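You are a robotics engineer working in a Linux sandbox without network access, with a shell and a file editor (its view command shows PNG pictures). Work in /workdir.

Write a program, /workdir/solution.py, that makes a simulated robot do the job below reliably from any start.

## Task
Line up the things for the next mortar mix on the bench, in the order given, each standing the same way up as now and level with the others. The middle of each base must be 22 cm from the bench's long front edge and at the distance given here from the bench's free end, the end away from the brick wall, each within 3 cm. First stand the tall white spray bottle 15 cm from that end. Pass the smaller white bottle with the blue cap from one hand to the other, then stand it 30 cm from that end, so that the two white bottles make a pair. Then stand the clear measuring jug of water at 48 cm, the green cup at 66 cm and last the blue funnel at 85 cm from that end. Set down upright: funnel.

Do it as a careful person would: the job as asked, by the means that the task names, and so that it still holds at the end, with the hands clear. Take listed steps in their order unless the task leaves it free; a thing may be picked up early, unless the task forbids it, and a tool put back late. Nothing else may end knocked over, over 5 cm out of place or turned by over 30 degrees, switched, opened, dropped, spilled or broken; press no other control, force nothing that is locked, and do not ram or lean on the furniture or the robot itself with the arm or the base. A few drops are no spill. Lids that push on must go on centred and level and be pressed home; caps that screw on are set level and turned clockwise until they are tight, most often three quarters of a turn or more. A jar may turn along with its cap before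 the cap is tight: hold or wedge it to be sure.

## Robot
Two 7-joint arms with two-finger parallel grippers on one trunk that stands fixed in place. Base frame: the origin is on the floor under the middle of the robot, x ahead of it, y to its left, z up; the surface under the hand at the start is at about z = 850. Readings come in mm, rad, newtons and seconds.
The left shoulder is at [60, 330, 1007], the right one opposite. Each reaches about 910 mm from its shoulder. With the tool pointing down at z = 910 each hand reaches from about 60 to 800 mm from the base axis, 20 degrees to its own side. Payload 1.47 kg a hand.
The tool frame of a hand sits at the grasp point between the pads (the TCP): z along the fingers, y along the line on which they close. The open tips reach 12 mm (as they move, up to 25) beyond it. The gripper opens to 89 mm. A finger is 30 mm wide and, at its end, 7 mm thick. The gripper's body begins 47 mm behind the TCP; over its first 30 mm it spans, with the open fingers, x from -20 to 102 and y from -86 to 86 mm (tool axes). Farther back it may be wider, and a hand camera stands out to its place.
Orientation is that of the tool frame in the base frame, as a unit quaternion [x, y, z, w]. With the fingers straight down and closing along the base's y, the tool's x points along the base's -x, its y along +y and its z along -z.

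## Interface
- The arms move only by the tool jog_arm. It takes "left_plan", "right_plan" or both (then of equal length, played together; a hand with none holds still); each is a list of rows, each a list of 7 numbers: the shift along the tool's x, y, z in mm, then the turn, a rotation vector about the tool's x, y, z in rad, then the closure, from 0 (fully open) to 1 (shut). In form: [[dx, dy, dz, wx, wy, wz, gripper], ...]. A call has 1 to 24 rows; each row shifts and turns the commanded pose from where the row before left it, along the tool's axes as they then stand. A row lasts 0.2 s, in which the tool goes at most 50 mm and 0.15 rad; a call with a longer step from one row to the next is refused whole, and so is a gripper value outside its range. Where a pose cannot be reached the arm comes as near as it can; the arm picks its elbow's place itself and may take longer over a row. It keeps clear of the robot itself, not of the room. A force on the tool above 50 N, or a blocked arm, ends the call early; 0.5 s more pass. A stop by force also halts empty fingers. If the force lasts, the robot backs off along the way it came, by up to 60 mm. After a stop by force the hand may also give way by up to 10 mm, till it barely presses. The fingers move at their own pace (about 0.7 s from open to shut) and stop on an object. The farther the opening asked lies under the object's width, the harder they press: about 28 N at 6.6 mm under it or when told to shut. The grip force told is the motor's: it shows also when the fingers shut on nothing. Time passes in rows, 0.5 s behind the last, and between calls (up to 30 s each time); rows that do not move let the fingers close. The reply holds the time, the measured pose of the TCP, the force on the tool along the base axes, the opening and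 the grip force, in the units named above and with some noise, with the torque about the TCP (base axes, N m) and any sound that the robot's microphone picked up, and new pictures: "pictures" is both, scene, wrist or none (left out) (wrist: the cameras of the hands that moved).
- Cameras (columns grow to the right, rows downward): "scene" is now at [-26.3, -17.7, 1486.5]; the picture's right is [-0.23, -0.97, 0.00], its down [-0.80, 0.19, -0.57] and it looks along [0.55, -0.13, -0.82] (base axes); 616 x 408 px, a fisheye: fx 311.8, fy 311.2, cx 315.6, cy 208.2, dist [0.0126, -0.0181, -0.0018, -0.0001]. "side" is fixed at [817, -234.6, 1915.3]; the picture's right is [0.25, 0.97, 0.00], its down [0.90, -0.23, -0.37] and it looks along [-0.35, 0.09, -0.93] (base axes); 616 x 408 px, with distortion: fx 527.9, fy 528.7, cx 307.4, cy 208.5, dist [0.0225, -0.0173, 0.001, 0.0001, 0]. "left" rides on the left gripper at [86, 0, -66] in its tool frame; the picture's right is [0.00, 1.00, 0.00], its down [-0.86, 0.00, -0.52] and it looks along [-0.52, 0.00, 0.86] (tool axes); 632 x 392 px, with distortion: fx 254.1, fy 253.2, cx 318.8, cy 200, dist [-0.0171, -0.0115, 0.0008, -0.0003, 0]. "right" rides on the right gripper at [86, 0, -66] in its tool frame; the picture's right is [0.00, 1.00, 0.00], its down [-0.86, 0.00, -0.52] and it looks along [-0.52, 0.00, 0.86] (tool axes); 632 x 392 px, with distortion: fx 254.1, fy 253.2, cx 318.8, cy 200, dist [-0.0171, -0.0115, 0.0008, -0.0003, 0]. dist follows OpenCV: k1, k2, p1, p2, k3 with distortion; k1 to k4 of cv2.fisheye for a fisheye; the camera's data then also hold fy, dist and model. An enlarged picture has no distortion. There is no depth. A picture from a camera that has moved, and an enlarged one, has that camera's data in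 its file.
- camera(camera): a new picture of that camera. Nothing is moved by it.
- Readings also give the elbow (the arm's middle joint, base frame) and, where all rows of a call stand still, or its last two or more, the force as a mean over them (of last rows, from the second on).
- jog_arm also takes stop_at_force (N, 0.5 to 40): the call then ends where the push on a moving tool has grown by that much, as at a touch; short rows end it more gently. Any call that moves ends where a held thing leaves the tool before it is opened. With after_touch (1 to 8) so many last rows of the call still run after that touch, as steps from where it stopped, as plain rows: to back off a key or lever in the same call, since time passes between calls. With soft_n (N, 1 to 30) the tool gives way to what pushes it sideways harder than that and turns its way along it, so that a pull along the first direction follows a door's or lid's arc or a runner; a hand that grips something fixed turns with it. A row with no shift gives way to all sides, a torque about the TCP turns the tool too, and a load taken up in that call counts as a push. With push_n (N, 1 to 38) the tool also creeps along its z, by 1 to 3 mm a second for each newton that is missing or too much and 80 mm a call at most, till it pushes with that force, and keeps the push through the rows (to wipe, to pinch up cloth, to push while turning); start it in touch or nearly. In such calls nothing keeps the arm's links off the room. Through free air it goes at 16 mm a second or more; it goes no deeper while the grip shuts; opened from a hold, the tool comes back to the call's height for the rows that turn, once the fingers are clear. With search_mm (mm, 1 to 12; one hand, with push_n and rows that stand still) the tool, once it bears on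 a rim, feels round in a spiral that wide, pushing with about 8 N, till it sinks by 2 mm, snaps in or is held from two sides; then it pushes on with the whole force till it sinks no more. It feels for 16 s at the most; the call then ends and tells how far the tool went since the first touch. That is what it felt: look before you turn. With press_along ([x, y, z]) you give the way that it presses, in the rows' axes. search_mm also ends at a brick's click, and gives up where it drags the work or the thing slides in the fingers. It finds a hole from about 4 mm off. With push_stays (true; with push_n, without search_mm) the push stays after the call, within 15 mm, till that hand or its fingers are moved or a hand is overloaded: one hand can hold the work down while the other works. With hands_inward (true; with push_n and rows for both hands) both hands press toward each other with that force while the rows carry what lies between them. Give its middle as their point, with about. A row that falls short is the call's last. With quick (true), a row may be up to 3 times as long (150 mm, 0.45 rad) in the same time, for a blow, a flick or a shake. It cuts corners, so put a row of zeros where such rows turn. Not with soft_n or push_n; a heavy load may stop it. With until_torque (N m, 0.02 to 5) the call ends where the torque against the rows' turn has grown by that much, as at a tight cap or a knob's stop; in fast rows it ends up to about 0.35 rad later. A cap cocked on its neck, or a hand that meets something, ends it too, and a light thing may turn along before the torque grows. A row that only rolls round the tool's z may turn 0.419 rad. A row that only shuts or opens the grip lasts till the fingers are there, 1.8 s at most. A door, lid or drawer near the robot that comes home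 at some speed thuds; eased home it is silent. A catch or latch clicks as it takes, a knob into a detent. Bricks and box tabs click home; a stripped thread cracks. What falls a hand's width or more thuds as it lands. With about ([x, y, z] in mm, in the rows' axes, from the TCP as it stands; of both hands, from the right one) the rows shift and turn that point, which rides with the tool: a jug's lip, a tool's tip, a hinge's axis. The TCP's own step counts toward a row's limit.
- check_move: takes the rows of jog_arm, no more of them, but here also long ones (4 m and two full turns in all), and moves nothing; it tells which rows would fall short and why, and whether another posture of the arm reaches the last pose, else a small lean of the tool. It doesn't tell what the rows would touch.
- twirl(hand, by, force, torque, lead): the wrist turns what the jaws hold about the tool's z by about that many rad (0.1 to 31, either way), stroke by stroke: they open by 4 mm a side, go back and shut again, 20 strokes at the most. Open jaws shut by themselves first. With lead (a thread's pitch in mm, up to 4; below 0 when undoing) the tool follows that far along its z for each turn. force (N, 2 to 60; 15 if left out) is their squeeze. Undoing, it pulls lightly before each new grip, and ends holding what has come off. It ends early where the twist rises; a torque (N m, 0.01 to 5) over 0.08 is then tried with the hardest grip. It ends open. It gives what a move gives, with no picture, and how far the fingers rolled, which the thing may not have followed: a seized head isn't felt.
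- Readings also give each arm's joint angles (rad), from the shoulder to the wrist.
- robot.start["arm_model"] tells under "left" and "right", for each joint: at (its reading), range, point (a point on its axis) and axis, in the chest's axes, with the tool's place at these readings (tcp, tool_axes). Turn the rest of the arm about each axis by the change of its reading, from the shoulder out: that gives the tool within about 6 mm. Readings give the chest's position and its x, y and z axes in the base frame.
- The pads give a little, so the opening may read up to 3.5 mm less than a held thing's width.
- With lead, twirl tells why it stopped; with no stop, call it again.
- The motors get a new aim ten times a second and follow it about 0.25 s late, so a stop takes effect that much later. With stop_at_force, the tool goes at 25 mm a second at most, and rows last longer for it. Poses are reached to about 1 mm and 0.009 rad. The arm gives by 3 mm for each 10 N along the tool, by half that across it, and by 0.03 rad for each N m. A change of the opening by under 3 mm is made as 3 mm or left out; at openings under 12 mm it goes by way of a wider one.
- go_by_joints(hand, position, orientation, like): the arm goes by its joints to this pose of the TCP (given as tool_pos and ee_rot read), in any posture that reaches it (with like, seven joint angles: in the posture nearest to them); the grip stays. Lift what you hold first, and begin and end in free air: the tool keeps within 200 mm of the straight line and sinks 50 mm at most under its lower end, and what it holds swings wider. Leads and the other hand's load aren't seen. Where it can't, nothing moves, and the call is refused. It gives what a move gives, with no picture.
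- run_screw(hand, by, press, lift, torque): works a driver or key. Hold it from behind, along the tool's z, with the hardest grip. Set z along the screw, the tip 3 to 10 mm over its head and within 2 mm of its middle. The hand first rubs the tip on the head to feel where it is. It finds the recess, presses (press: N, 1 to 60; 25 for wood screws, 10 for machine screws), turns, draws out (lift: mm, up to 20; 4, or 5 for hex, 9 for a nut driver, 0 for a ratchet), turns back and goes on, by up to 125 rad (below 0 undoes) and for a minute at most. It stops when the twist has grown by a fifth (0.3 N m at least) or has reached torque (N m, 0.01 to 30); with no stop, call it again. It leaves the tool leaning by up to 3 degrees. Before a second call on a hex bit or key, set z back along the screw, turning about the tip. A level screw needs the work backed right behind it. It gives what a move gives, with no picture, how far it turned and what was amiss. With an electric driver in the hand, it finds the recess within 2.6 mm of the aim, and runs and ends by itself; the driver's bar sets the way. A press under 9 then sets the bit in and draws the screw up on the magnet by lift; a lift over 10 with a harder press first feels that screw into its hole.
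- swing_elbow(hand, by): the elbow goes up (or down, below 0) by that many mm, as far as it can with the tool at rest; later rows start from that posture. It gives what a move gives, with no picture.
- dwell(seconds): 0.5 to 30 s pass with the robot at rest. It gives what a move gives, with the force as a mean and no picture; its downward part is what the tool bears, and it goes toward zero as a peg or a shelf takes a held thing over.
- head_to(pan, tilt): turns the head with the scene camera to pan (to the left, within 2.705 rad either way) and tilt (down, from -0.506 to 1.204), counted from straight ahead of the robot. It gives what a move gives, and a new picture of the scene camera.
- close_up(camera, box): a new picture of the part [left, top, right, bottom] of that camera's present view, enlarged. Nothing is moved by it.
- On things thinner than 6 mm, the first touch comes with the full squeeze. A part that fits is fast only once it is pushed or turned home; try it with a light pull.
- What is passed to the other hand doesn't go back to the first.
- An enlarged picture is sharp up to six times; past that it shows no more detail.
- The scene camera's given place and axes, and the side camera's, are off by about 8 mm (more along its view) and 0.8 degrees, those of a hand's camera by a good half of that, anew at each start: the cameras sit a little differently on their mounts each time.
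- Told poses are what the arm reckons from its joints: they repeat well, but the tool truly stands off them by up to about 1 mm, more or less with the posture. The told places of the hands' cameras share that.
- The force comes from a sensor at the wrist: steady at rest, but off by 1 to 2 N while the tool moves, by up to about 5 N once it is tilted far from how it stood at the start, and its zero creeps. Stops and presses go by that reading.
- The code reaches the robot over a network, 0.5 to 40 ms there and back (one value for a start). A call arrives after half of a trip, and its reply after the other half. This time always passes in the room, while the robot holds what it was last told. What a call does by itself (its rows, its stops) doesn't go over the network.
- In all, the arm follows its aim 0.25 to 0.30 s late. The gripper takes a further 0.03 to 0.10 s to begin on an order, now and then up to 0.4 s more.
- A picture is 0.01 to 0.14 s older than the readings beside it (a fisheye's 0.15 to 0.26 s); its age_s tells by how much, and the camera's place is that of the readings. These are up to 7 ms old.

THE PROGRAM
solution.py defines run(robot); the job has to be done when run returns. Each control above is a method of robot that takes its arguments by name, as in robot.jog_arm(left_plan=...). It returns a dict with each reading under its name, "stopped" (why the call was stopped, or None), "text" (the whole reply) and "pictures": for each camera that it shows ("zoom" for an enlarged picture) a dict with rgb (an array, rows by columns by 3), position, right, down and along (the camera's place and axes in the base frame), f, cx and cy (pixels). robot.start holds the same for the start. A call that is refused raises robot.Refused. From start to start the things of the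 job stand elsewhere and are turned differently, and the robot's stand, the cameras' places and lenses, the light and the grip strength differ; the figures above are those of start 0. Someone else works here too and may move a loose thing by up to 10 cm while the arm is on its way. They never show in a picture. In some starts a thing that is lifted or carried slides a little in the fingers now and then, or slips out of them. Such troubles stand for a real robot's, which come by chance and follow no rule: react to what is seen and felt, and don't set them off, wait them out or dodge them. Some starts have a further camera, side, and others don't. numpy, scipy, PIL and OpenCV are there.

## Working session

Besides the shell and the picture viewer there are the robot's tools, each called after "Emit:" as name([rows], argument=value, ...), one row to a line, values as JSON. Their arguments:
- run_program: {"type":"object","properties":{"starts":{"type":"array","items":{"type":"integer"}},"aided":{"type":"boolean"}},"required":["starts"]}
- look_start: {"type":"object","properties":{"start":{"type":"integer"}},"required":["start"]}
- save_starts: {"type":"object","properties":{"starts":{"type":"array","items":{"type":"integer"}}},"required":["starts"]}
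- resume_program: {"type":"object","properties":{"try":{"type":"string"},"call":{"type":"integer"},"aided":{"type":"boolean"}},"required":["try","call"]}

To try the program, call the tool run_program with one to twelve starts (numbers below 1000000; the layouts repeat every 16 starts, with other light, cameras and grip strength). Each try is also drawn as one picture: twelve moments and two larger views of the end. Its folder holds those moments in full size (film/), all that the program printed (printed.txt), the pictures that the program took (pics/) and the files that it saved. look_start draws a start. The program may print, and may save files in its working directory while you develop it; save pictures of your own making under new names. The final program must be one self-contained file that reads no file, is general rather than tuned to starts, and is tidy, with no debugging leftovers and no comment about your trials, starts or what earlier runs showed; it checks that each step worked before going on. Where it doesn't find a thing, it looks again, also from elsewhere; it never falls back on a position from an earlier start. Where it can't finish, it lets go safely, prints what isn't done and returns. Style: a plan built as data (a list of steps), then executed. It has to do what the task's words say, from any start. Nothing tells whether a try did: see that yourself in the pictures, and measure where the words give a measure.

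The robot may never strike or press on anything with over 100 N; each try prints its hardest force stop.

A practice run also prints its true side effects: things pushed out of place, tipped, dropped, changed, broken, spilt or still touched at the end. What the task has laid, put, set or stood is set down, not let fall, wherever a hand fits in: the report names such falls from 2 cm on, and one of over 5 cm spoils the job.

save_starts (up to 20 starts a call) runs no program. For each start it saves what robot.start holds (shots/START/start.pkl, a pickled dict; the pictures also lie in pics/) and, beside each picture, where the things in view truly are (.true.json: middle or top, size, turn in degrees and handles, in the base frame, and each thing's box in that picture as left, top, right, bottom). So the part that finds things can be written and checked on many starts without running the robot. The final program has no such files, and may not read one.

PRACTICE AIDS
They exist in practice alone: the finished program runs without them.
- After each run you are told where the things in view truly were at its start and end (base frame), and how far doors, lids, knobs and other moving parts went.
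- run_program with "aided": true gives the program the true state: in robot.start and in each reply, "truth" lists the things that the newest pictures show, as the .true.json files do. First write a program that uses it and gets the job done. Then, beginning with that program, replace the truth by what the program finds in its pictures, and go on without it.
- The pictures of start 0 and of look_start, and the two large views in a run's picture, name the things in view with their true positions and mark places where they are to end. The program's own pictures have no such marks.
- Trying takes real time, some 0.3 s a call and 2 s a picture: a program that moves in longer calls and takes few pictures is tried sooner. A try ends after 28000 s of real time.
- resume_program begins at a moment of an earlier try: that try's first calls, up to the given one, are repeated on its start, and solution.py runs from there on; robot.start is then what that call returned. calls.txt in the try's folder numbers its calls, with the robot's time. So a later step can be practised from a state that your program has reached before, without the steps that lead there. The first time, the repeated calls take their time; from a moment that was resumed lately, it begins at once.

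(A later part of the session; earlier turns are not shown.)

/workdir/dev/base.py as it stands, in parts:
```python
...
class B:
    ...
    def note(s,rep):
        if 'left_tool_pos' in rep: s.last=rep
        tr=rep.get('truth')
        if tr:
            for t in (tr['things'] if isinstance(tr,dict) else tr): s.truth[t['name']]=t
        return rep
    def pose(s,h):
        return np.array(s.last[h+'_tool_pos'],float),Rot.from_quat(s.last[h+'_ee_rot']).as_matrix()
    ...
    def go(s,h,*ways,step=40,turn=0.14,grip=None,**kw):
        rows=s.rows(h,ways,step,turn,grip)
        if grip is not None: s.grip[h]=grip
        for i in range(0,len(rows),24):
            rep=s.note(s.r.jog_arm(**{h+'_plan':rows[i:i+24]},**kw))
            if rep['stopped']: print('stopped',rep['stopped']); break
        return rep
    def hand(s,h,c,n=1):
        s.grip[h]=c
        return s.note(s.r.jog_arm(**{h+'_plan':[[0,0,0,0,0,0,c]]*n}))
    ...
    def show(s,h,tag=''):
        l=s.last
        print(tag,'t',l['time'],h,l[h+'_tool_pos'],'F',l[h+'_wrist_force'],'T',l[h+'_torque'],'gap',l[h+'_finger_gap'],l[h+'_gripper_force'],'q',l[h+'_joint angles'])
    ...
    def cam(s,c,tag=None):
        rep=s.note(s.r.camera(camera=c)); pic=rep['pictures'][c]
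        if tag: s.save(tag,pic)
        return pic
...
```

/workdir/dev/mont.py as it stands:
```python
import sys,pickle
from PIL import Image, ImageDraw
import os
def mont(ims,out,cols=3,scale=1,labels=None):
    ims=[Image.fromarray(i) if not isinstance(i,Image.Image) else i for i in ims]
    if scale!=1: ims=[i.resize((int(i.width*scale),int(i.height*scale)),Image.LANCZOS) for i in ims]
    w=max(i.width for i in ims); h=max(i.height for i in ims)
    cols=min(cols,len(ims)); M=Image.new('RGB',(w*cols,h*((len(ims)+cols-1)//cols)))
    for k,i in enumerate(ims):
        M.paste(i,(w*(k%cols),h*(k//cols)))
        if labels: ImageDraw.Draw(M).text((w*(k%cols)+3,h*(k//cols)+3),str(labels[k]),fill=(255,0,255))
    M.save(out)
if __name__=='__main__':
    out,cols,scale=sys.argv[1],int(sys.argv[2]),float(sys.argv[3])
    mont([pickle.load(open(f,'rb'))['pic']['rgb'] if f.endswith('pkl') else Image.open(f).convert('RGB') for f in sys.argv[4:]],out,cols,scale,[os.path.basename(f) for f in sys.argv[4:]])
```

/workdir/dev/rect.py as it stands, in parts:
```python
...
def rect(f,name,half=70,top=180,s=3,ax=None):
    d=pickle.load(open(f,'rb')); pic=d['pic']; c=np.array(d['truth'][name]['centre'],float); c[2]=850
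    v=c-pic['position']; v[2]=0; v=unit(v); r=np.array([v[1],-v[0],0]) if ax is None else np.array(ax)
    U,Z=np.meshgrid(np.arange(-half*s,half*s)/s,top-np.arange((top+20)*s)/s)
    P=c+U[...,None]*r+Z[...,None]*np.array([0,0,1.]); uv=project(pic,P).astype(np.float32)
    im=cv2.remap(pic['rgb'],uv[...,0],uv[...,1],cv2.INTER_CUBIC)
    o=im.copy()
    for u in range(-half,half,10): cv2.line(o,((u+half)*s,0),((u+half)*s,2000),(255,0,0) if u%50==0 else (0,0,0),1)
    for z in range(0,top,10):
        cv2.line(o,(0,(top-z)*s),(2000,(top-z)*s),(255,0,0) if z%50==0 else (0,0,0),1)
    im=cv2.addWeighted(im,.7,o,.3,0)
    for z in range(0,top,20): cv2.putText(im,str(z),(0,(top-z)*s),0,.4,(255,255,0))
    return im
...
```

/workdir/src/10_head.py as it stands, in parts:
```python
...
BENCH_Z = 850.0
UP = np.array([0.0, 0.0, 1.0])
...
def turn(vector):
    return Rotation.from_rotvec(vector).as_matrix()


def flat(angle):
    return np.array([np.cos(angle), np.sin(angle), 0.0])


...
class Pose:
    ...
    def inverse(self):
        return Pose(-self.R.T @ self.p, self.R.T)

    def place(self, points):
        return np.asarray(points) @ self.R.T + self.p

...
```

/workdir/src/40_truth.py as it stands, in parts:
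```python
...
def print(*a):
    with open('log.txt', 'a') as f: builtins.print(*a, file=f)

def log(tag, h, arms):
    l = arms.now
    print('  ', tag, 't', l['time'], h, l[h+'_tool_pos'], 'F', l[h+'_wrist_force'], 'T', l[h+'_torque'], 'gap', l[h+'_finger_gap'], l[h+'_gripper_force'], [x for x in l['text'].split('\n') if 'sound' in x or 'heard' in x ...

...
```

```bash
cd /workdir; for d in runs/007*; do echo $d; grep -E "^[a-z]|STOP|later|meeting|check" $d/log.txt | cut -c1-150 | sed 's/ T \[[^]]*\]//' | head -24; done
```

```text
runs/007_start21
   meeting [ 560. -200.  880.] [   4. -176.] 0.0
   check left hand would fall short: row 3, 4, 5 (row 3: the arm would meet the other arm; short by 49.0 mm and 0.157 rad; another posture 
   check left hand would fall short: row 3, 4, 5 (row 3: the arm would meet the other arm; short by 104.0 mm and 0.279 rad; another posture
spray bottle [-1.  -1.5  0. ]
small bottle [1. 1. 0.]
jug [0.7 1.5 0. ]
cup [-1.  1.  0.]
funnel [0. 0. 0.]
real 415 cpu 4 {'head_to': (1, 3), 'jog_arm': (82, 318), 'camera': (46, 71), 'close_up': (2, 6), 'check_move': (24, 14)}
runs/007_start30
   meeting [ 600. -200.  880.] [   5. -175.] 0.0
   check left hand would fall short: row 3, 4, 5 (row 3: the arm would meet the other arm; short by 87.0 mm and 0.262 rad; another posture 
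   check left hand would fall short: row 3, 4, 5 (row 3: the arm would meet the other arm; short by 133.0 mm and 0.367 rad; another posture
   check left hand would fall short: row 3, 4, 5 (row 3: the arm would meet the other arm; short by 23.0 mm and 0.07 rad; another posture o
small bottle: the other hand cannot get there
   meeting [ 600. -200.  880.] [   5. -175.] 0.0
   check left hand would fall short: row 3, 4, 5 (row 3: the arm would meet the other arm; short by 88.0 mm and 0.279 rad; another posture 
   check left hand would fall short: row 3, 4, 5 (row 3: the arm would meet the other arm; short by 134.0 mm and 0.367 rad; another posture
   check left hand would fall short: row 3, 4, 5 (row 3: the arm would meet the other arm; short by 24.0 mm and 0.087 rad; another posture 
small bottle: the other hand cannot get there
   meeting [ 600. -200.  880.] [   5. -175.] 0.0
   check left hand would fall short: row 3, 4, 5 (row 3: the arm would meet the other arm; short by 89.0 mm and 0.279 rad; another posture 
   check left hand would fall short: row 3, 4, 5 (row 3: the arm would meet the other arm; short by 135.0 mm and 0.367 rad; another posture
   check left hand would fall short: row 3, 4, 5 (row 3: the arm would meet the other arm; short by 24.0 mm and 0.087 rad; another posture 
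small bottle: the other hand cannot get there
   meeting [ 600. -200.  880.] [   6. -174.] 0.0
   check left hand would fall short: row 3, 4, 5 (row 3: the arm would meet the other arm; short by 89.0 mm and 0.279 rad; another posture 
   check left hand would fall short: row 3, 4, 5 (row 3: the arm would meet the other arm; short by 135.0 mm and 0.367 rad; another posture
   check left hand would fall short: row 3, 4, 5 (row 3: the arm would meet the other arm; short by 26.0 mm and 0.087 rad; another posture 
small bottle: the other hand cannot get there
   meeting [ 600. -200.  880.] [   6. -174.] 0.0
   check left hand would fall short: row 3, 4, 5 (row 3: the arm would meet the other arm; short by 83.0 mm and 0.262 rad; another posture 
   check left hand would fall short: row 3, 4, 5 (row 3: the arm would meet the other arm; short by 130.0 mm and 0.349 rad; another posture
   check left hand would fall short: row 3, 4, 5 (row 3: the arm would meet the other arm; short by 18.0 mm and 0.052 rad; another posture 
runs/007_start43
   meeting [440. 100. 880.] [  21. -159.] 0.0
   check left hand would fall short: row 3 (row 3: the arm would meet the other arm; short by 100.0 mm and 0.524 rad; another posture of th
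spray bottle [ 1.  -0.5  0. ]
small bottle [ 0. -1.  0.]
jug [-2.3  0.5  0. ]
cup [-2.  0.  0.]
funnel [ 0.3 -1.2  0. ]
real 382 cpu 4 {'head_to': (1, 4), 'jog_arm': (81, 290), 'camera': (46, 68), 'close_up': (2, 6), 'check_move': (23, 11)}
runs/007_start51
real 27 cpu 1 {'head_to': (1, 3), 'jog_arm': (7, 18), 'camera': (4, 5)}
runs/007_start56
   meeting [400. 100. 880.] [  13. -167.] 0.0
   check left hand would fall short: row 3, 4 (row 3: the arm would meet the other arm; short by 97.0 mm and 0.541 rad; another posture of 
   check left hand would fall short: row 2, 3, 4 (row 2: the arm would meet the other arm; short by 128.0 mm and 0.611 rad; another posture
   STOP stopped in row 1 (right hand): the force on the tool passed its limit at 50 N (the readings are from after the stop); the commanded pose is no
spray bottle [-1.   0.5  0. ]
small bottle [0. 0. 0.]
jug [0.5 1.5 0. ]
cup [0. 1. 0.]
funnel [ 1. -1.  0.]
real 427 cpu 4 {'head_to': (1, 4), 'jog_arm': (84, 330), 'camera': (46, 69), 'close_up': (2, 6), 'check_move': (24, 15)}
runs/007_start63
   meeting [440.  50. 880.] [   5. -175.] 0.0
spray bottle [0.  1.5 0. ]
small bottle [1. 0. 0.]
jug [-2.3  0.5  0. ]
cup [-1. -1.  0.]
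funnel [0.8 0.  0. ]
real 385 cpu 4 {'head_to': (1, 4), 'jog_arm': (81, 293), 'camera': (46, 68), 'close_up': (2, 6), 'check_move': (22, 10)}
```

```bash
cd /workdir; grep -B6 -A5 STOP runs/007_start56/log.txt | cut -c1-170; python3 - <<'E'
import pickle,glob
for f in sorted(glob.glob('runs/007_start51/v*.pkl')):
    l=pickle.load(open(f,'rb'))['last']; print(l['left_tool_pos'],l['left_joint angles'],l['right_tool_pos'],l['right_joint angles'])
s=pickle.load(open('runs/007_start51/start.pkl','rb')); print(s['right_tool_pos'],s['right_joint angles'])
import re
for d in sorted(glob.glob('runs/007*')):
    held=None
    for l in open(d+'/log.txt'):
        if l.startswith('=='): cur=l[3:].strip()
        m=re.match(r'\s+\* (.*?) \[',l)
        if m and m.group(1)!=cur: print(d,cur,l.strip())
        m=re.search(r'(seg|held).*gap (\S+) (\S+)',l)
        if m and float(m.group(3))<24: print(d,l.strip())
E
```

```text
      * cup [530.0, -210.0, 922.0] 32.0 1 [878.0, 966.0] t 143.3 moved [11. 45.  1.]
   seg t 143.3 right [498.8, -242.5, 945.2] F [0.4, -0.5, -0.2] T [0.06, 0.07, 0.02] gap 4.1 26.0 
   held t 143.3 right [498.8, -242.5, 945.2] F [0.4, -0.5, -0.2] T [0.06, 0.07, 0.02] gap 4.1 26.0 
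      * cup [530.0, -209.0, 896.0] 33.0 0 [852.0, 939.0] t 145.5 moved [  0.   1. -26.]
   down True t 145.5 right [498.9, -242.6, 917.9] F [1.5, 0.0, -0.3] T [0.01, 0.19, 0.03] gap 4.4 26.6 
      * cup [529.0, -210.0, 894.0] 33.0 1 [851.0, 938.0] t 146.0 moved [-1. -1. -2.]
   STOP stopped in row 1 (right hand): the force on the tool passed its limit at 50 N (the readings are from after the stop); the commanded pose is now the measured one
      * cup [530.0, -209.0, 893.0] 33.0 0 [850.0, 935.0] t 147.2 moved [ 1.  1. -1.]
== funnel
   hold right 75.0 0.0 [  0.   0. 102.]
   gripped t 157.8 right [389.2, -141.8, 951.8] F [0.5, -0.2, 0.7] T [0.04, 0.07, 0.02] gap 18.0 27.9 
      * funnel [390.0, -153.0, 943.0] -89.0 0 [880.0, 1006.0] t 159.2 moved [ 1. -1. 30.]
[390.5, 258.9, 1230.6] [0.815, -0.363, -0.414, 1.585, -0.152, 1.887, -2.763] [433.5, -330.5, 1229.9] [-1.292, -0.415, 0.883, 1.468, 0.337, 1.932, 2.812]
[518.6, 190.9, 1200.4] [0.361, -0.258, -0.038, 1.778, -0.061, 1.225, 0.131] [433.5, -330.4, 1229.9] [-1.292, -0.415, 0.883, 1.466, 0.337, 1.932, 2.813]
[330.7, 420.3, 1228.2] [0.628, -0.658, -0.712, 1.695, -0.005, 1.936, -1.487] [433.7, -330.4, 1229.8] [-1.29, -0.415, 0.883, 1.468, 0.337, 1.932, 2.813]
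[330.9, 420.1, 1228.4] [0.628, -0.654, -0.714, 1.693, -0.005, 1.937, -1.484] [389.6, -260.9, 1230.0] [-1.183, -0.621, 0.768, 1.557, 0.463, 2.018, 2.84]
[433.5, -330.2, 1095.5] [-1.21, -0.637, 0.852, 1.991, 0.461, 1.604, 2.688]
runs/007_start21 held t 34.8 left [657.5, 2.1, 1137.1] F [-0.8, -0.2, -8.1] T [0.05, -0.08, 0.04] gap 24.1 19.6
runs/007_start21 seg t 36.8 left [657.2, 98.2, 1138.3] F [-0.6, -1.1, -8.0] T [0.12, -0.06, 0.0] gap 24.1 19.5
runs/007_start21 seg t 38.5 left [657.7, 214.6, 1137.2] F [-0.2, -1.1, -8.1] T [0.09, -0.02, -0.03] gap 24.1 20.2
runs/007_start21 seg t 40.3 left [643.7, 321.0, 1137.3] F [-0.2, -1.3, -7.8] T [0.12, -0.03, -0.02] gap 24.1 19.6
runs/007_start21 seg t 41.5 left [630.6, 351.0, 1136.9] F [-0.3, -0.7, -8.1] T [0.12, -0.06, 0.0] gap 24.1 19.4
runs/007_start21 held t 41.5 left [630.6, 351.0, 1136.9] F [-0.3, -0.7, -8.1] T [0.12, -0.06, 0.0] gap 24.1 19.4
runs/007_start21 held t 60.9 right [476.7, -254.3, 1042.4] F [-0.2, -0.2, -3.3] T [0.05, -0.02, 0.0] gap 36.4 20.0
runs/007_start21 seg t 62.9 right [545.2, -208.2, 1042.7] F [-0.3, -0.2, -3.1] T [0.03, -0.04, 0.0] gap 36.4 20.4
runs/007_start21 seg t 63.9 right [560.3, -199.2, 1042.5] F [-0.5, -0.5, -3.0] T [0.08, -0.06, 0.0] gap 36.4 20.0
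runs/007_start21 held t 63.9 right [560.3, -199.2, 1042.5] F [-0.5, -0.5, -3.0] T [0.08, -0.06, 0.0] gap 36.4 20.0
runs/007_start21 held t 81.7 left [556.4, -198.6, 970.3] F [-1.1, 0.0, 0.2] T [0.05, -0.07, 0.01] gap 69.8 20.4
runs/007_start21 seg t 87.2 left [626.1, -178.7, 969.9] F [-1.3, -0.2, 0.7] T [0.1, -0.02, 0.06] gap 69.8 20.2
runs/007_start21 seg t 89.0 left [656.3, -98.9, 970.0] F [-1.1, -0.5, 0.5] T [0.09, -0.04, 0.07] gap 69.8 20.1
runs/007_start21 seg t 90.7 left [656.8, 11.6, 970.2] F [-1.0, -0.2, 0.5] T [0.08, -0.04, 0.03] gap 69.8 19.8
runs/007_start21 seg t 92.7 left [656.7, 121.1, 970.8] F [-1.0, -0.1, 0.3] T [0.09, -0.07, 0.03] gap 69.8 20.4
runs/007_start21 seg t 94.4 left [626.7, 201.3, 970.7] F [-0.8, 0.0, 0.3] T [0.07, -0.05, 0.02] gap 69.8 19.7
runs/007_start21 held t 94.4 left [626.7, 201.3, 970.7] F [-0.8, 0.0, 0.3] T [0.07, -0.05, 0.02] gap 69.8 19.7
runs/007_start21 held t 117.8 right [732.9, -89.6, 1001.3] F [0.5, -0.2, -4.1] T [0.19, 0.28, 0.03] gap 6.8 19.5
runs/007_start21 seg t 119.8 right [656.6, -75.8, 1001.5] F [0.5, 0.1, -3.9] T [0.14, 0.3, 0.02] gap 6.8 20.1
runs/007_start21 seg t 121.5 right [624.5, -4.3, 1001.6] F [0.8, -0.1, -3.5] T [0.14, 0.31, 0.02] gap 6.8 19.9
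runs/007_start21 seg t 123.1 right [589.6, 59.4, 1001.2] F [0.5, -0.3, -3.7] T [0.19, 0.32, 0.04] gap 6.8 19.6
runs/007_start21 held t 123.1 right [589.6, 59.4, 1001.2] F [0.5, -0.3, -3.7] T [0.19, 0.32, 0.04] gap 6.8 19.6
runs/007_start21 held t 138.5 right [547.8, -506.8, 945.4] F [-0.4, -0.6, -0.3] T [0.05, -0.03, 0.0] gap 4.3 18.4
runs/007_start21 seg t 140.4 right [547.8, -416.6, 945.2] F [-0.4, -0.4, -0.5] T [0.02, -0.01, -0.01] gap 4.3 17.9
runs/007_start21 seg t 142.2 right [546.6, -306.4, 945.5] F [0.0, -0.3, -0.5] T [0.02, 0.04, 0.01] gap 4.0 18.2
runs/007_start21 seg t 143.9 right [598.9, -207.1, 945.2] F [0.1, -0.6, -0.1] T [0.03, 0.03, -0.02] gap 4.0 17.9
runs/007_start21 seg t 144.9 right [597.6, -191.7, 945.7] F [-0.1, -0.2, -0.5] T [0.01, 0.01, 0.0] gap 4.0 18.1
runs/007_start21 held t 144.9 right [597.6, -191.7, 945.7] F [-0.1, -0.2, -0.5] T [0.01, 0.01, 0.0] gap 4.0 18.1
runs/007_start21 held t 161.0 right [489.7, -80.1, 982.6] F [0.2, -0.8, -0.3] T [0.13, 0.06, 0.0] gap 18.0 19.9
runs/007_start21 seg t 163.0 right [479.4, -137.3, 981.9] F [-0.3, -0.1, -0.4] T [0.02, -0.02, 0.0] gap 18.0 20.7
runs/007_start21 seg t 164.8 right [502.4, -235.9, 982.8] F [-0.3, -0.4, -0.4] T [0.07, -0.04, 0.0] gap 18.0 19.7
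runs/007_start21 seg t 166.8 right [577.5, -316.2, 982.8] F [-0.4, -0.8, -0.4] T [0.13, -0.04, -0.01] gap 18.0 20.0
runs/007_start21 seg t 168.3 right [630.1, -349.8, 981.6] F [-0.5, -0.4, 0.0] T [0.07, -0.06, 0.0] gap 18.0 19.8
runs/007_start21 held t 168.3 right [630.1, -349.8, 981.6] F [-0.5, -0.4, 0.0] T [0.07, -0.06, 0.0] gap 18.0 19.8
runs/007_start30 held t 32.3 left [434.0, 150.8, 1137.8] F [0.4, 0.1, -8.6] T [-0.01, 0.04, 0.02] gap 24.1 21.7
runs/007_start30 seg t 34.3 left [504.2, 220.8, 1137.6] F [0.5, 0.0, -8.4] T [-0.02, 0.07, 0.03] gap 24.1 21.7
runs/007_start30 seg t 36.1 left [588.6, 306.3, 1137.9] F [0.6, -0.4, -8.5] T [-0.02, 0.07, 0.04] gap 24.1 22.1
runs/007_start30 seg t 37.4 left [630.2, 350.0, 1137.5] F [0.1, 0.2, -8.9] T [0.0, 0.06, 0.0] gap 24.1 22.4
runs/007_start30 held t 37.4 left [630.2, 350.0, 1137.5] F [0.1, 0.2, -8.9] T [0.0, 0.06, 0.0] gap 24.1 22.4
runs/007_start30 held t 57.0 right [582.4, -246.6, 1042.4] F [0.0, -0.4, -2.9] T [0.01, 0.0, 0.01] gap 38.8 21.6
runs/007_start30 seg t 58.7 right [601.9, -207.8, 1041.9] F [-0.2, -0.5, -3.0] T [0.01, -0.03, 0.01] gap 38.8 21.8
runs/007_start30 held t 58.7 right [601.9, -207.8, 1041.9] F [-0.2, -0.5, -3.0] T [0.01, -0.03, 0.01] gap 38.8 21.8
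runs/007_start30 held t 73.0 right [597.8, -174.6, 1041.3] F [-0.1, -0.5, -3.0] T [0.06, -0.02, 0.0] gap 37.7 21.6
runs/007_start30 seg t 74.6 right [600.7, -199.7, 1040.8] F [0.0, -0.4, -3.0] T [0.04, 0.0, 0.0] gap 37.7 21.9
runs/007_start30 held t 74.6 right [600.7, -199.7, 1040.8] F [0.0, -0.4, -3.0] T [0.04, 0.0, 0.0] gap 37.7 21.9
runs/007_start30 held t 88.4 right [599.9, -200.1, 1041.5] F [0.1, -0.5, -2.9] T [0.06, 0.01, 0.01] gap 37.7 21.1
runs/007_start30 seg t 89.7 right [599.8, -200.2, 1041.5] F [0.1, -0.6, -2.9] T [0.07, 0.02, 0.01] gap 37.7 21.3
runs/007_start30 held t 89.7 right [599.8, -200.2, 1041.5] F [0.1, -0.6, -2.9] T [0.07, 0.02, 0.01] gap 37.7 21.3
runs/007_start30 held t 103.0 right [599.5, -200.4, 1042.3] F [0.1, -0.8, -3.0] T [0.11, 0.01, 0.01] gap 37.7 21.5
runs/007_start30 seg t 104.4 right [599.9, -199.4, 1042.0] F [0.1, -0.8, -3.2] T [0.11, 0.01, 0.01] gap 37.7 21.4
runs/007_start30 held t 104.4 right [599.9, -199.4, 1042.0] F [0.1, -0.8, -3.2] T [0.11, 0.01, 0.01] gap 37.7 21.4
runs/007_start30 held t 117.4 right [599.5, -199.7, 1041.7] F [-0.2, -0.6, -2.9] T [0.07, -0.04, 0.0] gap 37.7 21.9
runs/007_start30 seg t 118.7 right [600.9, -199.8, 1041.5] F [0.0, -0.5, -3.0] T [0.04, 0.0, 0.0] gap 37.7 22.5
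runs/007_start30 held t 118.7 right [600.9, -199.8, 1041.5] F [0.0, -0.5, -3.0] T [0.04, 0.0, 0.0] gap 37.7 22.5
runs/007_start30 held t 132.2 right [599.5, -199.2, 1041.9] F [0.0, -0.6, -3.0] T [0.06, 0.0, 0.0] gap 37.7 21.9
runs/007_start30 seg t 133.4 right [600.4, -200.5, 1041.7] F [-0.1, -0.5, -3.0] T [0.05, -0.01, 0.01] gap 37.7 22.1
runs/007_start30 held t 133.4 right [600.4, -200.5, 1041.7] F [-0.1, -0.5, -3.0] T [0.05, -0.01, 0.01] gap 37.7 22.1
runs/007_start43 held t 126.5 right [425.6, -441.9, 945.7] F [0.1, -0.2, -0.8] T [0.02, 0.06, -0.01] gap 4.0 23.6
runs/007_start43 seg t 128.4 right [451.5, -371.0, 945.7] F [0.1, -0.6, -0.8] T [0.06, 0.05, 0.0] gap 4.0 23.7
runs/007_start43 seg t 130.2 right [503.0, -270.6, 945.4] F [0.1, -0.7, -0.7] T [0.08, 0.05, 0.0] gap 4.0 23.7
runs/007_start43 seg t 132.7 right [537.0, -177.4, 945.8] F [0.1, -0.4, -0.8] T [0.03, 0.05, 0.0] gap 4.0 23.5
runs/007_start43 held t 132.7 right [537.0, -177.4, 945.8] F [0.1, -0.4, -0.8] T [0.03, 0.05, 0.0] gap 4.0 23.5
```

```bash
cd /workdir; grep -E " 14[3-8]\.[0-9] s" runs/007_start56/calls.txt; cp solution.py dev/aided_v1.py; cat dev/base.py > solution.py; cat >> solution.py <<'E'
def run(robot):
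    b=B(robot); b.show('right','begin'); b.grip['right']=1.0
    print(b.last['right_elbow'], b.last['stopped'])
    r=b.hand('right',1-44/89); print(r['stopped']); b.show('right','open'); print(b.last['right_elbow'])
    b.cam('right'); b.cam('side')
    r=b.hand('right',1-44/89); print(r['stopped']); b.show('right','open')
E
```

```text
126 143.3 s jog_arm
127 143.3 s camera
128 145.5 s jog_arm
129 146.0 s jog_arm
130 147.2 s jog_arm
131 147.2 s camera
132 147.3 s camera
133 147.3 s camera
134 147.4 s check_move
135 148.4 s jog_arm
136 148.4 s check_move
```

Emit:
resume_program(try="runs/007_start56", call=128, aided=true)

```text
start 56: the program ran to its end; ended at 147 s after 4 calls; force stops 1, the hardest at 50 N; side effects: none; picture: runs/008_start56/film.png
truly, at the start (base frame, mm): spray bottle middle [491.0, 4.0, 985.0], turned -90.0 degrees; front of the bench top [440.0, -450.0, 850.0], turned -90.0 degrees; plasticiser bottle middle [359.0, -461.0, 932.0], turned 88.0 degrees; measuring jug middle [655.0, -196.0, 922.0], turned -90.0 degrees; mixing cup middle [513.0, -565.0, 893.0], turned 33.0 degrees; funnel middle [390.0, -152.0, 912.0], turned -90.0 degrees; spray bottle trigger middle [491.0, 41.0, 1075.0], turned to -0.0 degrees (shut 0.0, open 20.0); bottle cap middle [359.0, -461.0, 1010.0], turned 88.0 degrees; bench scale tare button middle [716.0, 50.0, 914.0], slid to -0.0 (shut 0.0, open 2.0)
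truly, at the end (base frame, mm): spray bottle middle [529.0, 303.0, 985.0], turned -90.0 degrees; front of the bench top [440.0, -450.0, 850.0], turned -90.0 degrees; plasticiser bottle middle [530.0, 150.0, 932.0], turned 89.0 degrees; measuring jug middle [530.0, -43.0, 922.0], turned -92.0 degrees; mixing cup middle [530.0, -209.0, 893.0], turned 33.0 degrees; funnel middle [390.0, -152.0, 912.0], turned -90.0 degrees; spray bottle trigger middle [529.0, 339.0, 1075.0], turned to -0.0 degrees (shut 0.0, open 20.0); face brick middle [665.0, -472.0, 878.0], turned -94.0 degrees; jointing iron middle [775.0, -405.0, 864.0], turned 88.0 degrees; bench scale tare button middle [716.0, 50.0, 914.0], slid to -0.0 (shut 0.0, open 2.0); start button middle [893.0, -260.0, 905.0], slid to -0.0 (shut 0.0, open 5.0); power isolator middle [888.0, -260.0, 990.0], turned to 0.0 degrees (shut -90.0, open 0.0); bottle cap middle [530.0, 150.0, 1010.0], turned 89.0 degrees; belt direction switch middle [887.0, -335.0, 990.0], turned to 40.0 degrees (shut -40.0, open 40.0); count reset button middle [893.0, -390.0, 905.0], slid to -0.0 (shut 0.0, open 5.0); belt speed dial middle [887.0, -410.0, 990.0], turned to 0.0 degrees (shut -60.0, open 60.0)
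truly, parts that move: spray bottle trigger turns from 0 (shut) to 20 (open) degrees: -0 at the start, -0 to -0 on the way, -0 at the end; bench scale tare button slides from 0 (shut) to 2 (open) mm: -0 at the start, -0 to -0 on the way, -0 at the end; power isolator turns from -90 (shut) to 0 (open) degrees: 0 at the start, 0 to 0 on the way, 0 at the end; belt direction switch turns from -40 (shut) to 40 (open) degrees: 40 at the start, 40 to 40 on the way, 40 at the end; belt speed dial turns from -60 (shut) to 60 (open) degrees: 0 at the start, 0 to 0 on the way, 0 at the end; start button slides from 0 (shut) to 5 (open) mm: -0 at the start, -0 to -0 on the way, -0 at the end; stop button slides from 0 (shut) to 5 (open) mm: -0 at the start, -0 to -0 on the way, -0 at the end; mortar pump slides from 0 (shut) to 35 (open) mm: -0 at the start, -0 to -0 on the way, -0 at the end
begin t 145.5 right [498.9, -242.5, 918.0] F [1.5, 0.0, -0.3] T [0.01, 0.19, 0.03] gap 4.4 26.3 q [1.628, -0.487, -1.372, 2.283, -0.52, 0.916, 1.3]
[119.0, -455.2, 1270.9] stopped in row 7 (right hand): the force on the tool changed by as much as was asked; the commanded pose now lies on the row's line, as far along as the tool got
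stopped in row 1 (right hand): the force on the tool passed its limit at 50 N (the readings are from after the stop); the commanded pose is now the measured one
open t 146.0 right [498.5, -242.5, 917.0] F [-0.3, -1.1, 1.4] T [-0.02, 0.09, 0.02] gap 6.5 0.1 q [1.63, -0.49, -1.377, 2.283, -0.518, 0.916, 1.297]
[119.1, -455.9, 1270.1]
None
open t 147.3 right [498.8, -242.0, 917.0] F [0.6, -0.2, 0.7] T [0.03, 0.09, 0.02] gap 43.5 0.0 q [1.634, -0.485, -1.377, 2.283, -0.518, 0.916, 1.299]
```

```bash
cd /workdir; cat dev/base.py > solution.py; cat >> solution.py <<'E'
def run(robot):
    b=B(robot); b.grip['right']=1.0
    def st(tag,r):
        t=b.truth['mixing cup']; l=b.last
        print(tag,l['time'],l['right_tool_pos'],l['right_wrist_force'],l['right_finger_gap'],l['right_gripper_force'],t['foot_top_z'],t['tilt'],(r['stopped'] or '')[30:85])
    for i in range(4): st('dwell',b.note(robot.dwell(seconds=0.5)))
    p,R=b.pose('right')
    st('up',b.go('right',(p+[0,0,8],None)))
    for i in range(2): st('dwell',b.note(robot.dwell(seconds=0.5)))
    for k in range(3):
        for i in range(4):
            p,R=b.pose('right'); st('down',b.go('right',(p+[0,0,-2.5],None)))
            if b.last['right_wrist_force'][2]>2: break
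        st('open',b.hand('right',0.5)); st('shut',b.hand('right',1.0 if k!=1 else 0.98))
        p,R=b.pose('right'); st('up',b.go('right',(p+[0,0,8],None)))
E
```

```text
(no output)
```

Emit:
resume_program(try="runs/007_start56", call=128, aided=true)

```text
start 56: the program ran to its end; ended at 170 s after 26 calls; force stops 1, the hardest at 50 N; side effects: mixing cup is still touched; picture: runs/009_start56/film.png
truly, at the start (base frame, mm): spray bottle middle [491.0, 4.0, 985.0], turned -90.0 degrees; front of the bench top [440.0, -450.0, 850.0], turned -90.0 degrees; plasticiser bottle middle [359.0, -461.0, 932.0], turned 88.0 degrees; measuring jug middle [655.0, -196.0, 922.0], turned -90.0 degrees; mixing cup middle [513.0, -565.0, 893.0], turned 33.0 degrees; funnel middle [390.0, -152.0, 912.0], turned -90.0 degrees; spray bottle trigger middle [491.0, 41.0, 1075.0], turned to -0.0 degrees (shut 0.0, open 20.0); bottle cap middle [359.0, -461.0, 1010.0], turned 88.0 degrees; bench scale tare button middle [716.0, 50.0, 914.0], slid to -0.0 (shut 0.0, open 2.0)
truly, at the end (base frame, mm): spray bottle middle [529.0, 303.0, 985.0], turned -90.0 degrees; front of the bench top [440.0, -450.0, 850.0], turned -90.0 degrees; plasticiser bottle middle [530.0, 150.0, 932.0], turned 89.0 degrees; measuring jug middle [530.0, -43.0, 922.0], turned -92.0 degrees; mixing cup middle [529.0, -209.0, 899.0], turned 33.0 degrees; funnel middle [390.0, -152.0, 912.0], turned -90.0 degrees; spray bottle trigger middle [529.0, 339.0, 1075.0], turned to -0.0 degrees (shut 0.0, open 20.0); face brick middle [665.0, -472.0, 878.0], turned -94.0 degrees; jointing iron middle [775.0, -405.0, 864.0], turned 88.0 degrees; bench scale tare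 button middle [716.0, 50.0, 914.0], slid to -0.0 (shut 0.0, open 2.0); start button middle [893.0, -260.0, 905.0], slid to -0.0 (shut 0.0, open 5.0); power isolator middle [888.0, -260.0, 990.0], turned to 0.0 degrees (shut -90.0, open 0.0); bottle cap middle [530.0, 150.0, 1010.0], turned 89.0 degrees; belt direction switch middle [887.0, -335.0, 990.0], turned to 40.0 degrees (shut -40.0, open 40.0); count reset button middle [893.0, -390.0, 905.0], slid to -0.0 (shut 0.0, open 5.0); belt speed dial middle [887.0, -410.0, 990.0], turned to 0.0 degrees (shut -60.0, open 60.0)
truly, parts that move: spray bottle trigger turns from 0 (shut) to 20 (open) degrees: -0 at the start, -0 to -0 on the way, -0 at the end; bench scale tare button slides from 0 (shut) to 2 (open) mm: -0 at the start, -0 to -0 on the way, -0 at the end; start button slides from 0 (shut) to 5 (open) mm: -0 at the start, -0 to -0 on the way, -0 at the end; power isolator turns from -90 (shut) to 0 (open) degrees: 0 at the start, 0 to 0 on the way, 0 at the end; belt direction switch turns from -40 (shut) to 40 (open) degrees: 40 at the start, 40 to 40 on the way, 40 at the end; count reset button slides from 0 (shut) to 5 (open) mm: -0 at the start, -0 to -0 on the way, -0 at the end; belt speed dial turns from -60 (shut) to 60 (open) degrees: 0 at the start, 0 to 0 on the way, 0 at the end
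dwell 146.0 [498.7, -242.4, 916.9] [0.7, -0.2, -0.8] 4.4 25.8 [851.0, 938.0] 0 e on the tool passed its limit at 50 N (the readings ar
dwell 147.1 [499.1, -242.1, 917.7] [0.2, 0.4, 0.4] 4.4 26.0 [853.0, 939.0] 0 
dwell 148.1 [498.4, -242.6, 917.0] [0.9, 0.0, -0.3] 4.1 26.4 [851.0, 938.0] 1 
dwell 149.1 [498.6, -242.6, 917.3] [0.7, -0.2, -0.5] 4.1 25.3 [851.0, 938.0] 1 
up 149.9 [498.3, -242.6, 925.4] [0.4, -0.4, -0.1] 4.1 25.8 [859.0, 947.0] 1 
dwell 150.9 [498.2, -242.6, 925.3] [0.3, -0.3, -0.3] 4.1 26.3 [859.0, 946.0] 1 
dwell 152.0 [498.2, -242.6, 925.3] [0.4, -0.3, -0.1] 4.1 26.0 [859.0, 946.0] 1 
down 152.7 [498.0, -242.7, 922.8] [0.6, -0.1, -0.3] 4.1 25.7 [857.0, 944.0] 1 
down 153.5 [498.2, -242.7, 920.6] [0.6, -0.4, -0.1] 4.1 25.7 [854.0, 942.0] 1 
down 154.2 [498.6, -242.9, 917.5] [0.6, -0.5, 0.1] 4.1 25.6 [851.0, 939.0] 1 
down 155.0 [499.4, -242.5, 917.1] [1.5, 0.9, 2.2] 4.4 26.3 [853.0, 939.0] 0 
open 157.1 [499.0, -243.2, 915.7] [0.6, -0.1, 0.6] 43.9 0.2 [850.0, 936.0] 0 
shut 158.3 [498.9, -243.2, 916.7] [-1.3, -1.6, 3.5] 4.8 27.0 [851.0, 937.0] 0 
up 159.0 [498.5, -242.7, 923.0] [0.7, -0.3, -0.2] 4.4 26.5 [856.0, 943.0] 1 
down 159.8 [498.7, -242.7, 920.7] [0.7, 0.0, -0.5] 4.1 25.9 [853.0, 941.0] 1 
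down 160.5 [498.3, -242.5, 918.2] [0.5, -0.4, -0.3] 4.1 25.7 [852.0, 938.0] 0 
down 161.3 [498.2, -242.4, 917.3] [0.3, -0.3, 0.4] 4.4 25.9 [852.0, 938.0] 0 
down 162.0 [499.3, -242.7, 915.5] [-0.6, -1.6, 6.2] 4.8 26.4 [850.0, 938.0] 1 
open 164.0 [499.2, -242.6, 915.8] [0.7, -0.1, 0.5] 43.9 0.0 [850.0, 936.0] 0 
shut 165.2 [499.1, -242.8, 915.9] [0.3, -1.1, 1.0] 5.4 10.7 [850.0, 936.0] 0 
up 165.9 [498.6, -241.9, 920.8] [0.3, -0.4, -0.3] 5.1 10.6 [853.0, 941.0] 1 
down 166.7 [498.8, -242.0, 918.8] [0.6, -0.2, 0.0] 4.8 10.1 [851.0, 938.0] 1 
down 167.4 [499.3, -242.4, 916.6] [-0.6, -1.1, 2.2] 5.1 9.7 [851.0, 937.0] 0 
open 168.6 [498.9, -242.3, 915.8] [0.3, -0.5, 0.4] 43.9 0.0 [850.0, 936.0] 0 
shut 169.7 [498.9, -242.0, 917.0] [-1.5, -1.5, 3.7] 4.8 26.3 [851.0, 937.0] 0 
up 170.4 [498.6, -242.2, 923.0] [0.4, -0.4, -0.2] 4.1 25.8 [856.0, 943.0] 1
```

```bash
cd /workdir; cat > src/40_views.py <<'E'

# ---------------------------------------------------------------- pictures

CAMERAS = ("scene", "left", "right")
MOUNT_DOUBT = np.array([[9, 9, 14, 0.015, 0.015, 0.015]] + [[5, 5, 5, 0.008, 0.008, 0.008]] * 2)
BENCH_TINT = np.array([1.17, 1.0, 0.83])        # of the bench's top in white light


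def sample(image, pixels, outside=0.0):
    """The image's values at pixels of shape (rows, columns, 2)."""
    return cv2.remap(image, pixels.astype(np.float32), None, cv2.INTER_LINEAR,
                     borderMode=cv2.BORDER_CONSTANT, borderValue=(outside,) * 4)


def blurred(image, sigma):
    return cv2.GaussianBlur(image, (0, 0), sigma)


class View:
    """A picture with the place it was taken from."""

    def __init__(self, camera, picture, mount=np.zeros(6)):
        self.camera = camera
        self.rgb = picture["rgb"].astype(np.float32) + 6
        self.size = np.array(self.rgb.shape[1::-1])
        self.focal = np.array([picture["f"], picture.get("fy", picture["f"])])
        self.centre = np.array([picture["cx"], picture["cy"]])
        self.fisheye = picture.get("model") == "fisheye"
        self.dist = np.array(picture.get("dist", np.zeros(5)), float)
        axes = np.column_stack([picture[axis] for axis in ("right", "down", "along")])
        self.told = Pose(np.array(picture["position"], float), Rotation.from_matrix(axes).as_matrix())
        self.remount(mount)

    def remount(self, mount):
        """Correct the told place by a shift and a turn in the camera's own axes."""
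        self.pose = self.told @ Pose(mount[:3], turn(mount[3:]))

    def project(self, points):
        """Pixels of points; far outside the picture for those that the lens cannot see."""
        local = (points - self.pose.p) @ self.pose.R
        x, y, z, k = local[..., 0], local[..., 1], local[..., 2], self.dist
        off_axis = np.hypot(x, y) + 1e-6
        if self.fisheye:
            angle = np.arctan2(off_axis, z)
            scale = angle * np.polyval([*k[::-1], 1], angle ** 2) / off_axis
            x, y, seen = x * scale, y * scale, angle < 1.05
        else:
            seen = z > 0.5 * off_axis
            x, y = x / np.where(seen, z, 1e9), y / np.where(seen, z, 1e9)
            r2 = x * x + y * y
            scale = 1 + r2 * (k[0] + r2 * (k[1] + r2 * k[4]))
            x, y = (x * scale + 2 * k[2] * x * y + k[3] * (r2 + 2 * x * x),
                    y * scale + 2 * k[3] * x * y + k[2] * (r2 + 2 * y * y))
        return np.where(seen[..., None], np.stack([x, y], axis=-1) * self.focal + self.centre, -1e4)

    def holds(self, pixels):
        return ((pixels >= 1) & (pixels <= self.size - 2)).all(axis=-1)

    def from_above(self):
        """The picture laid onto the plane of the bench's top, and where it covers that plane."""
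        pixels = self.project(PLANE)
        return sample(self.rgb, pixels, 1.0), self.holds(pixels)


PLANE_CELL = 2.0
PLANE = np.stack(np.meshgrid(np.arange(200, 1000, PLANE_CELL), np.arange(-900, 800, PLANE_CELL), [BENCH_Z],
                             indexing="ij"), axis=-1)[:, :, 0]


def bench_colour(views):
    """The bench's usual colour in the pictures of one camera: that of the warmer half of its top."""
    near = (PLANE[..., 0] > 420) & (PLANE[..., 0] < 650) & (np.abs(PLANE[..., 1]) < 420)
    colours = np.vstack([image[covered & near] for image, covered in map(View.from_above, views)])
    warmth = colours[:, 0] / colours[:, 2]
    return np.median(colours[warmth > np.median(warmth)], axis=0)


def tan_share(image, colour):
    """1 where a picture has the bench's tan, 0 where it is grey or of another colour."""
    red, green, blue = np.moveaxis(np.log(blurred(image, 1.0) / colour), -1, 0)
    return (np.clip((0.2 - np.abs(red - blue)) / 0.1, 0, 1) * (np.abs(red + blue - 2 * green) < 0.15)
            * (np.abs(green) < 0.7))


def matches_on_bench(first, second, reach):
    """Pairs of places on the plane where two views from above show the same patch of the bench."""
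    half, pairs = 14, []
    (texture_a, usable_a), (texture_b, usable_b) = first, second
    rim = half + reach
    for i, j in np.argwhere((usable_a & usable_b)[rim:-rim:half, rim:-rim:half]) * half + rim:
        fit = cv2.matchTemplate(texture_b[i - rim:i + rim + 1, j - rim:j + rim + 1],
                                texture_a[i - half:i + half + 1, j - half:j + half + 1], cv2.TM_CCOEFF_NORMED)
        a, b = np.unravel_index(fit.argmax(), fit.shape)
        if fit[a, b] > 0.6 and 0 < a < 2 * reach and 0 < b < 2 * reach:
            peak = [(line[0] - line[2]) / (2 * (line[0] + line[2] - 2 * line[1]) - 1e-9)
                    for line in (fit[a - 1:a + 2, b], fit[a, b - 1:b + 2])]
            shift = (np.array([a, b]) - reach + peak) * PLANE_CELL
            pairs.append([PLANE[i, j], PLANE[i, j] + [*shift, 0]])
    return np.array(pairs).reshape(-1, 2, 3)


def calibrate(views, colours):
    """Mount corrections, one row a camera, that make all views agree on the marks on the bench."""
    mounts = np.zeros((len(CAMERAS), 6))
    for reach, tolerance in ((20, 4.0), (5, 1.0)):
        maps = []
        for view in views:
            image, covered = view.from_above()
            warmth = np.log(image[..., 0] / image[..., 2]) - 0.7 * np.log(image[..., 1])
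            tan = cv2.blur(tan_share(image, colours[view.camera]), (29, 29))
            maps.append((np.clip(blurred(warmth, 1.2) - blurred(warmth, 7), -0.15, 0.15),
                         ndimage.minimum_filter(covered, 29) & (tan > 0.45)))
        rays = []
        for (a, first), (b, second) in itertools.combinations(zip(views, maps), 2):
            pairs = matches_on_bench(first, second, reach)
            if a.camera != "scene" or b.camera != "scene":
                rays.append([(view, view.pose.inverse().place(pairs[:, k])) for k, view in enumerate((a, b))])

        def misfit(scaled):
            for view in views:
                view.remount((scaled.reshape(-1, 6) * MOUNT_DOUBT)[CAMERAS.index(view.camera)])
            apart = []
            for pair in rays:
                hits = []
                for view, local in pair:
                    ray = local @ view.pose.R.T
                    hits.append(view.pose.p[:2] + ray[:, :2] * (BENCH_Z - view.pose.p[2]) / ray[:, 2:])
                apart.append((hits[0] - hits[1]).ravel() / tolerance)
            return np.concatenate([*apart, 0.5 * scaled])

        best = optimize.least_squares(misfit, (mounts / MOUNT_DOUBT).ravel(), loss="cauchy").x
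        agreeing = int((np.abs(misfit(best)[:-best.size]) < 2).sum()) // 2
        mounts = best.reshape(-1, 6) * MOUNT_DOUBT
    return mounts, agreeing


@dataclass(frozen=True)
class Bench:
    corner: np.ndarray   # where the front edge meets the free end
    inward: np.ndarray
    along: np.ndarray

    def point(self, from_front, from_end):
        return self.corner + np.multiply.outer(from_front, self.inward) + np.multiply.outer(from_end, self.along)

    def from_front(self, points):
        return (points - self.corner) @ self.inward

    def from_end(self, points):
        return (points - self.corner) @ self.along


def find_bench(views, colours):
    """The bench's front edge and free end: the lines at which the tan of its top stops in all views."""
    tans = []
    for view in views:
        image, covered = view.from_above()
        tans.append(np.where(covered, tan_share(image, colours[view.camera]), np.nan))
    known = np.isfinite(tans).sum(axis=0)
    tan = np.nansum(tans, axis=0) / np.maximum(known, 1)

    def strongest_step(direction, where):
        distance = PLANE[where] @ direction
        bins = ((distance - distance.min()) / PLANE_CELL + 0.5).astype(int)
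        profile = np.bincount(bins, tan[where]) / np.maximum(np.bincount(bins), 30)
        step = np.convolve(profile, [0.05] * 10 + [0.5] * 2 + [-0.5] * 2 + [-0.05] * 10, "same")
        return step.max(), distance.min() + (step.argmax() - 0.5) * PLANE_CELL

    middle = (known > 1) & (np.abs(PLANE[..., 1] + 100) < 520) & (PLANE[..., 0] < 620)
    (front_step, front), angle = max((strongest_step(flat(a), middle), a) for a in np.radians(np.arange(-12, 12.1, 0.25)))
    inward, along = flat(angle), flat(angle - np.pi / 2)
    strip = (known > 1) & (np.abs(PLANE @ inward - front - 170) < 160) & (PLANE[..., 1] > 100)
    end_step, end = strongest_step(along, strip)
    return Bench(front * inward + end * along + BENCH_Z * UP, inward, along), min(front_step, end_step)

E
cat > dev/lib.py <<'E'
import sys, glob, pickle, os, time
sys.path.insert(0,'/workdir/dev')
from mont import mont
for f in ['10_head','20_shapes','30_arms','40_views','42_outlines']:
    if os.path.exists(f'/workdir/src/{f}.py'): exec(open(f'/workdir/src/{f}.py').read())
def load(f): return pickle.load(open(f,'rb'))
NAMES = {'spray bottle': ('spray bottle', -2.5), 'plasticiser bottle': ('small bottle', 0), 'measuring jug': ('jug', 14.5), 'mixing cup': ('cup', 0), 'funnel': ('funnel', 10)}
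def truth(tr):
    out={}
    for t in tr:
        if t['name']=='front of the bench': out['corner']=np.array([t['top'][0]-130,t['top'][1]+900,850.])
        if t['name'] in NAMES:
            n,off=NAMES[t['name']]; yaw=np.radians(t['yaw']); p=np.array(t['centre'])-off*flat(yaw); p[2]=t['foot_top_z'][0]
            out[n]=Pose(p,turn(yaw*UP))
    return out
OLD=[d for d in sorted(glob.glob('/workdir/runs/00[67]*')) if os.path.exists(d+'/z1.pkl')]
def survey(d):
    ds=[load(f'{d}/{n}.pkl') for n in ['v001','v002','v003','v004','v005','v006','v007','z0','z1']]
    return ds,[View(x['cam'],x['pic']) for x in ds]
E
cat > dev/t_cal.py <<'E'
from lib import *
for d in OLD:
    ds,views=survey(d); t=time.time()
    col={c:bench_colour([v for v in views if v.camera==c]) for c in CAMERAS}
    m,n=calibrate(views,col); b,q=find_bench(views,col)
    pickle.dump((m,col),open(d+'/cal.pkl','wb'))
    print(d[-11:],n,round(time.time()-t,1),'bench',np.round(b.corner-truth(ds[6]['truth'])['corner'],1)[:2],np.round(np.degrees(b.inward[1]),2),round(q,2),[np.round(col[c]/col[c][1],2).tolist()[::2]+[int(col[c][1])] for c in CAMERAS])
    print('    ',*[np.round(np.r_[x[:3],np.degrees(x[3:])],1).tolist() for x in m])
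E
python3 dev/t_cal.py 2>&1 | sed 's/\([0-9]\.[0-9][0-9]\)[0-9]*/\1/g'
```

```text
006_start11 4413 5.9 bench [0.5 2.8] -1.0 0.51 [[1.12, 0.88, 117], [1.11, 0.89, 135], [1.12, 0.88, 124]]
     [4.4, 0.4, -8.5, 0.4, -0.3, 0.9] [1.9, 5.1, 9.0, -0.0, -0.3, 0.0] [2.8, -1.3, 0.7, 0.3, 0.1, 0.9]
006_start14 4317 5.8 bench [-20.6   2.4] -0.25 0.48 [[1.09, 0.93, 114], [1.12, 0.93, 112], [1.10, 0.93, 121]]
     [1.7, -4.1, 3.1, -0.2, -0.8, -0.2] [-0.9, 0.7, 8.3, 0.0, 0.2, 0.1] [-0.4, 4.2, 7.8, -0.1, -0.2, 0.2]
006_start21 5030 5.7 bench [1.4 0.4] -0.25 0.46 [[1.15, 0.83, 114], [1.12, 0.87, 108], [1.13, 0.87, 113]]
     [3.3, 2.8, 5.5, -0.3, 0.3, -0.1] [5.9, -0.3, 10.9, 0.4, -0.1, -0.0] [5.5, 1.9, -3.3, -0.1, -0.0, 0.0]
006_start38 4666 5.8 bench [-126.3   -1.2] 0.75 0.49 [[1.12, 0.88, 102], [1.17, 0.83, 128], [1.19, 0.83, 131]]
     [-0.7, 5.8, -9.0, -0.5, -0.3, 0.1] [0.7, 2.3, -1.5, -0.1, -0.5, 0.1] [0.0, 1.2, 4.1, 0.3, 0.2, 0.3]
007_start21 4783 5.4 bench [1.4 0.4] -0.25 0.45 [[1.15, 0.83, 114], [1.12, 0.87, 108], [1.13, 0.87, 113]]
     [3.6, 2.8, 3.8, -0.3, 0.3, -0.1] [6.6, 2.0, 10.2, 0.6, -0.2, -0.0] [5.1, 1.3, -4.6, -0.3, -0.0, 0.0]
007_start30 4309 5.4 bench [-21.   1.] 0.0 0.35 [[1.15, 0.83, 121], [1.11, 0.87, 161], [1.08, 0.86, 103]]
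     [-11.2, -4.2, 1.4, -0.0, 0.5, -0.4] [-0.9, -0.7, 2.3, -0.1, -0.3, -0.1] [-0.9, 5.9, -3.8, 0.4, -0.0, 0.3]
007_start43 4450 5.5 bench [-3.  1.] 0.0 0.54 [[1.09, 0.87, 97], [1.12, 0.87, 116], [1.12, 0.85, 123]]
     [-2.6, -0.3, -2.2, -0.3, -0.2, 0.3] [-2.3, 5.0, -5.3, -0.2, -0.3, 0.0] [-2.9, 0.4, -5.8, 0.2, -0.1, 0.4]
007_start56 4726 5.7 bench [-129.5   -5.4] 1.0 0.46 [[1.12, 0.89, 124], [1.11, 0.88, 130], [1.12, 0.89, 133]]
     [2.0, -1.0, -1.0, -0.1, -0.4, -0.9] [-3.7, 3.6, -0.6, 0.1, -0.2, -0.1] [3.6, -0.3, 0.7, -0.3, 0.2, 0.0]
007_start63 4723 5.6 bench [-19.   3.] 0.0 0.52 [[1.09, 0.89, 122], [1.09, 0.87, 135], [1.19, 0.85, 127]]
     [-3.0, 2.0, 0.8, -0.4, 0.9, -0.3] [-2.3, 1.1, -0.3, 0.2, -0.1, 0.3] [7.8, 0.6, 1.2, 0.5, 0.2, 0.0]
```

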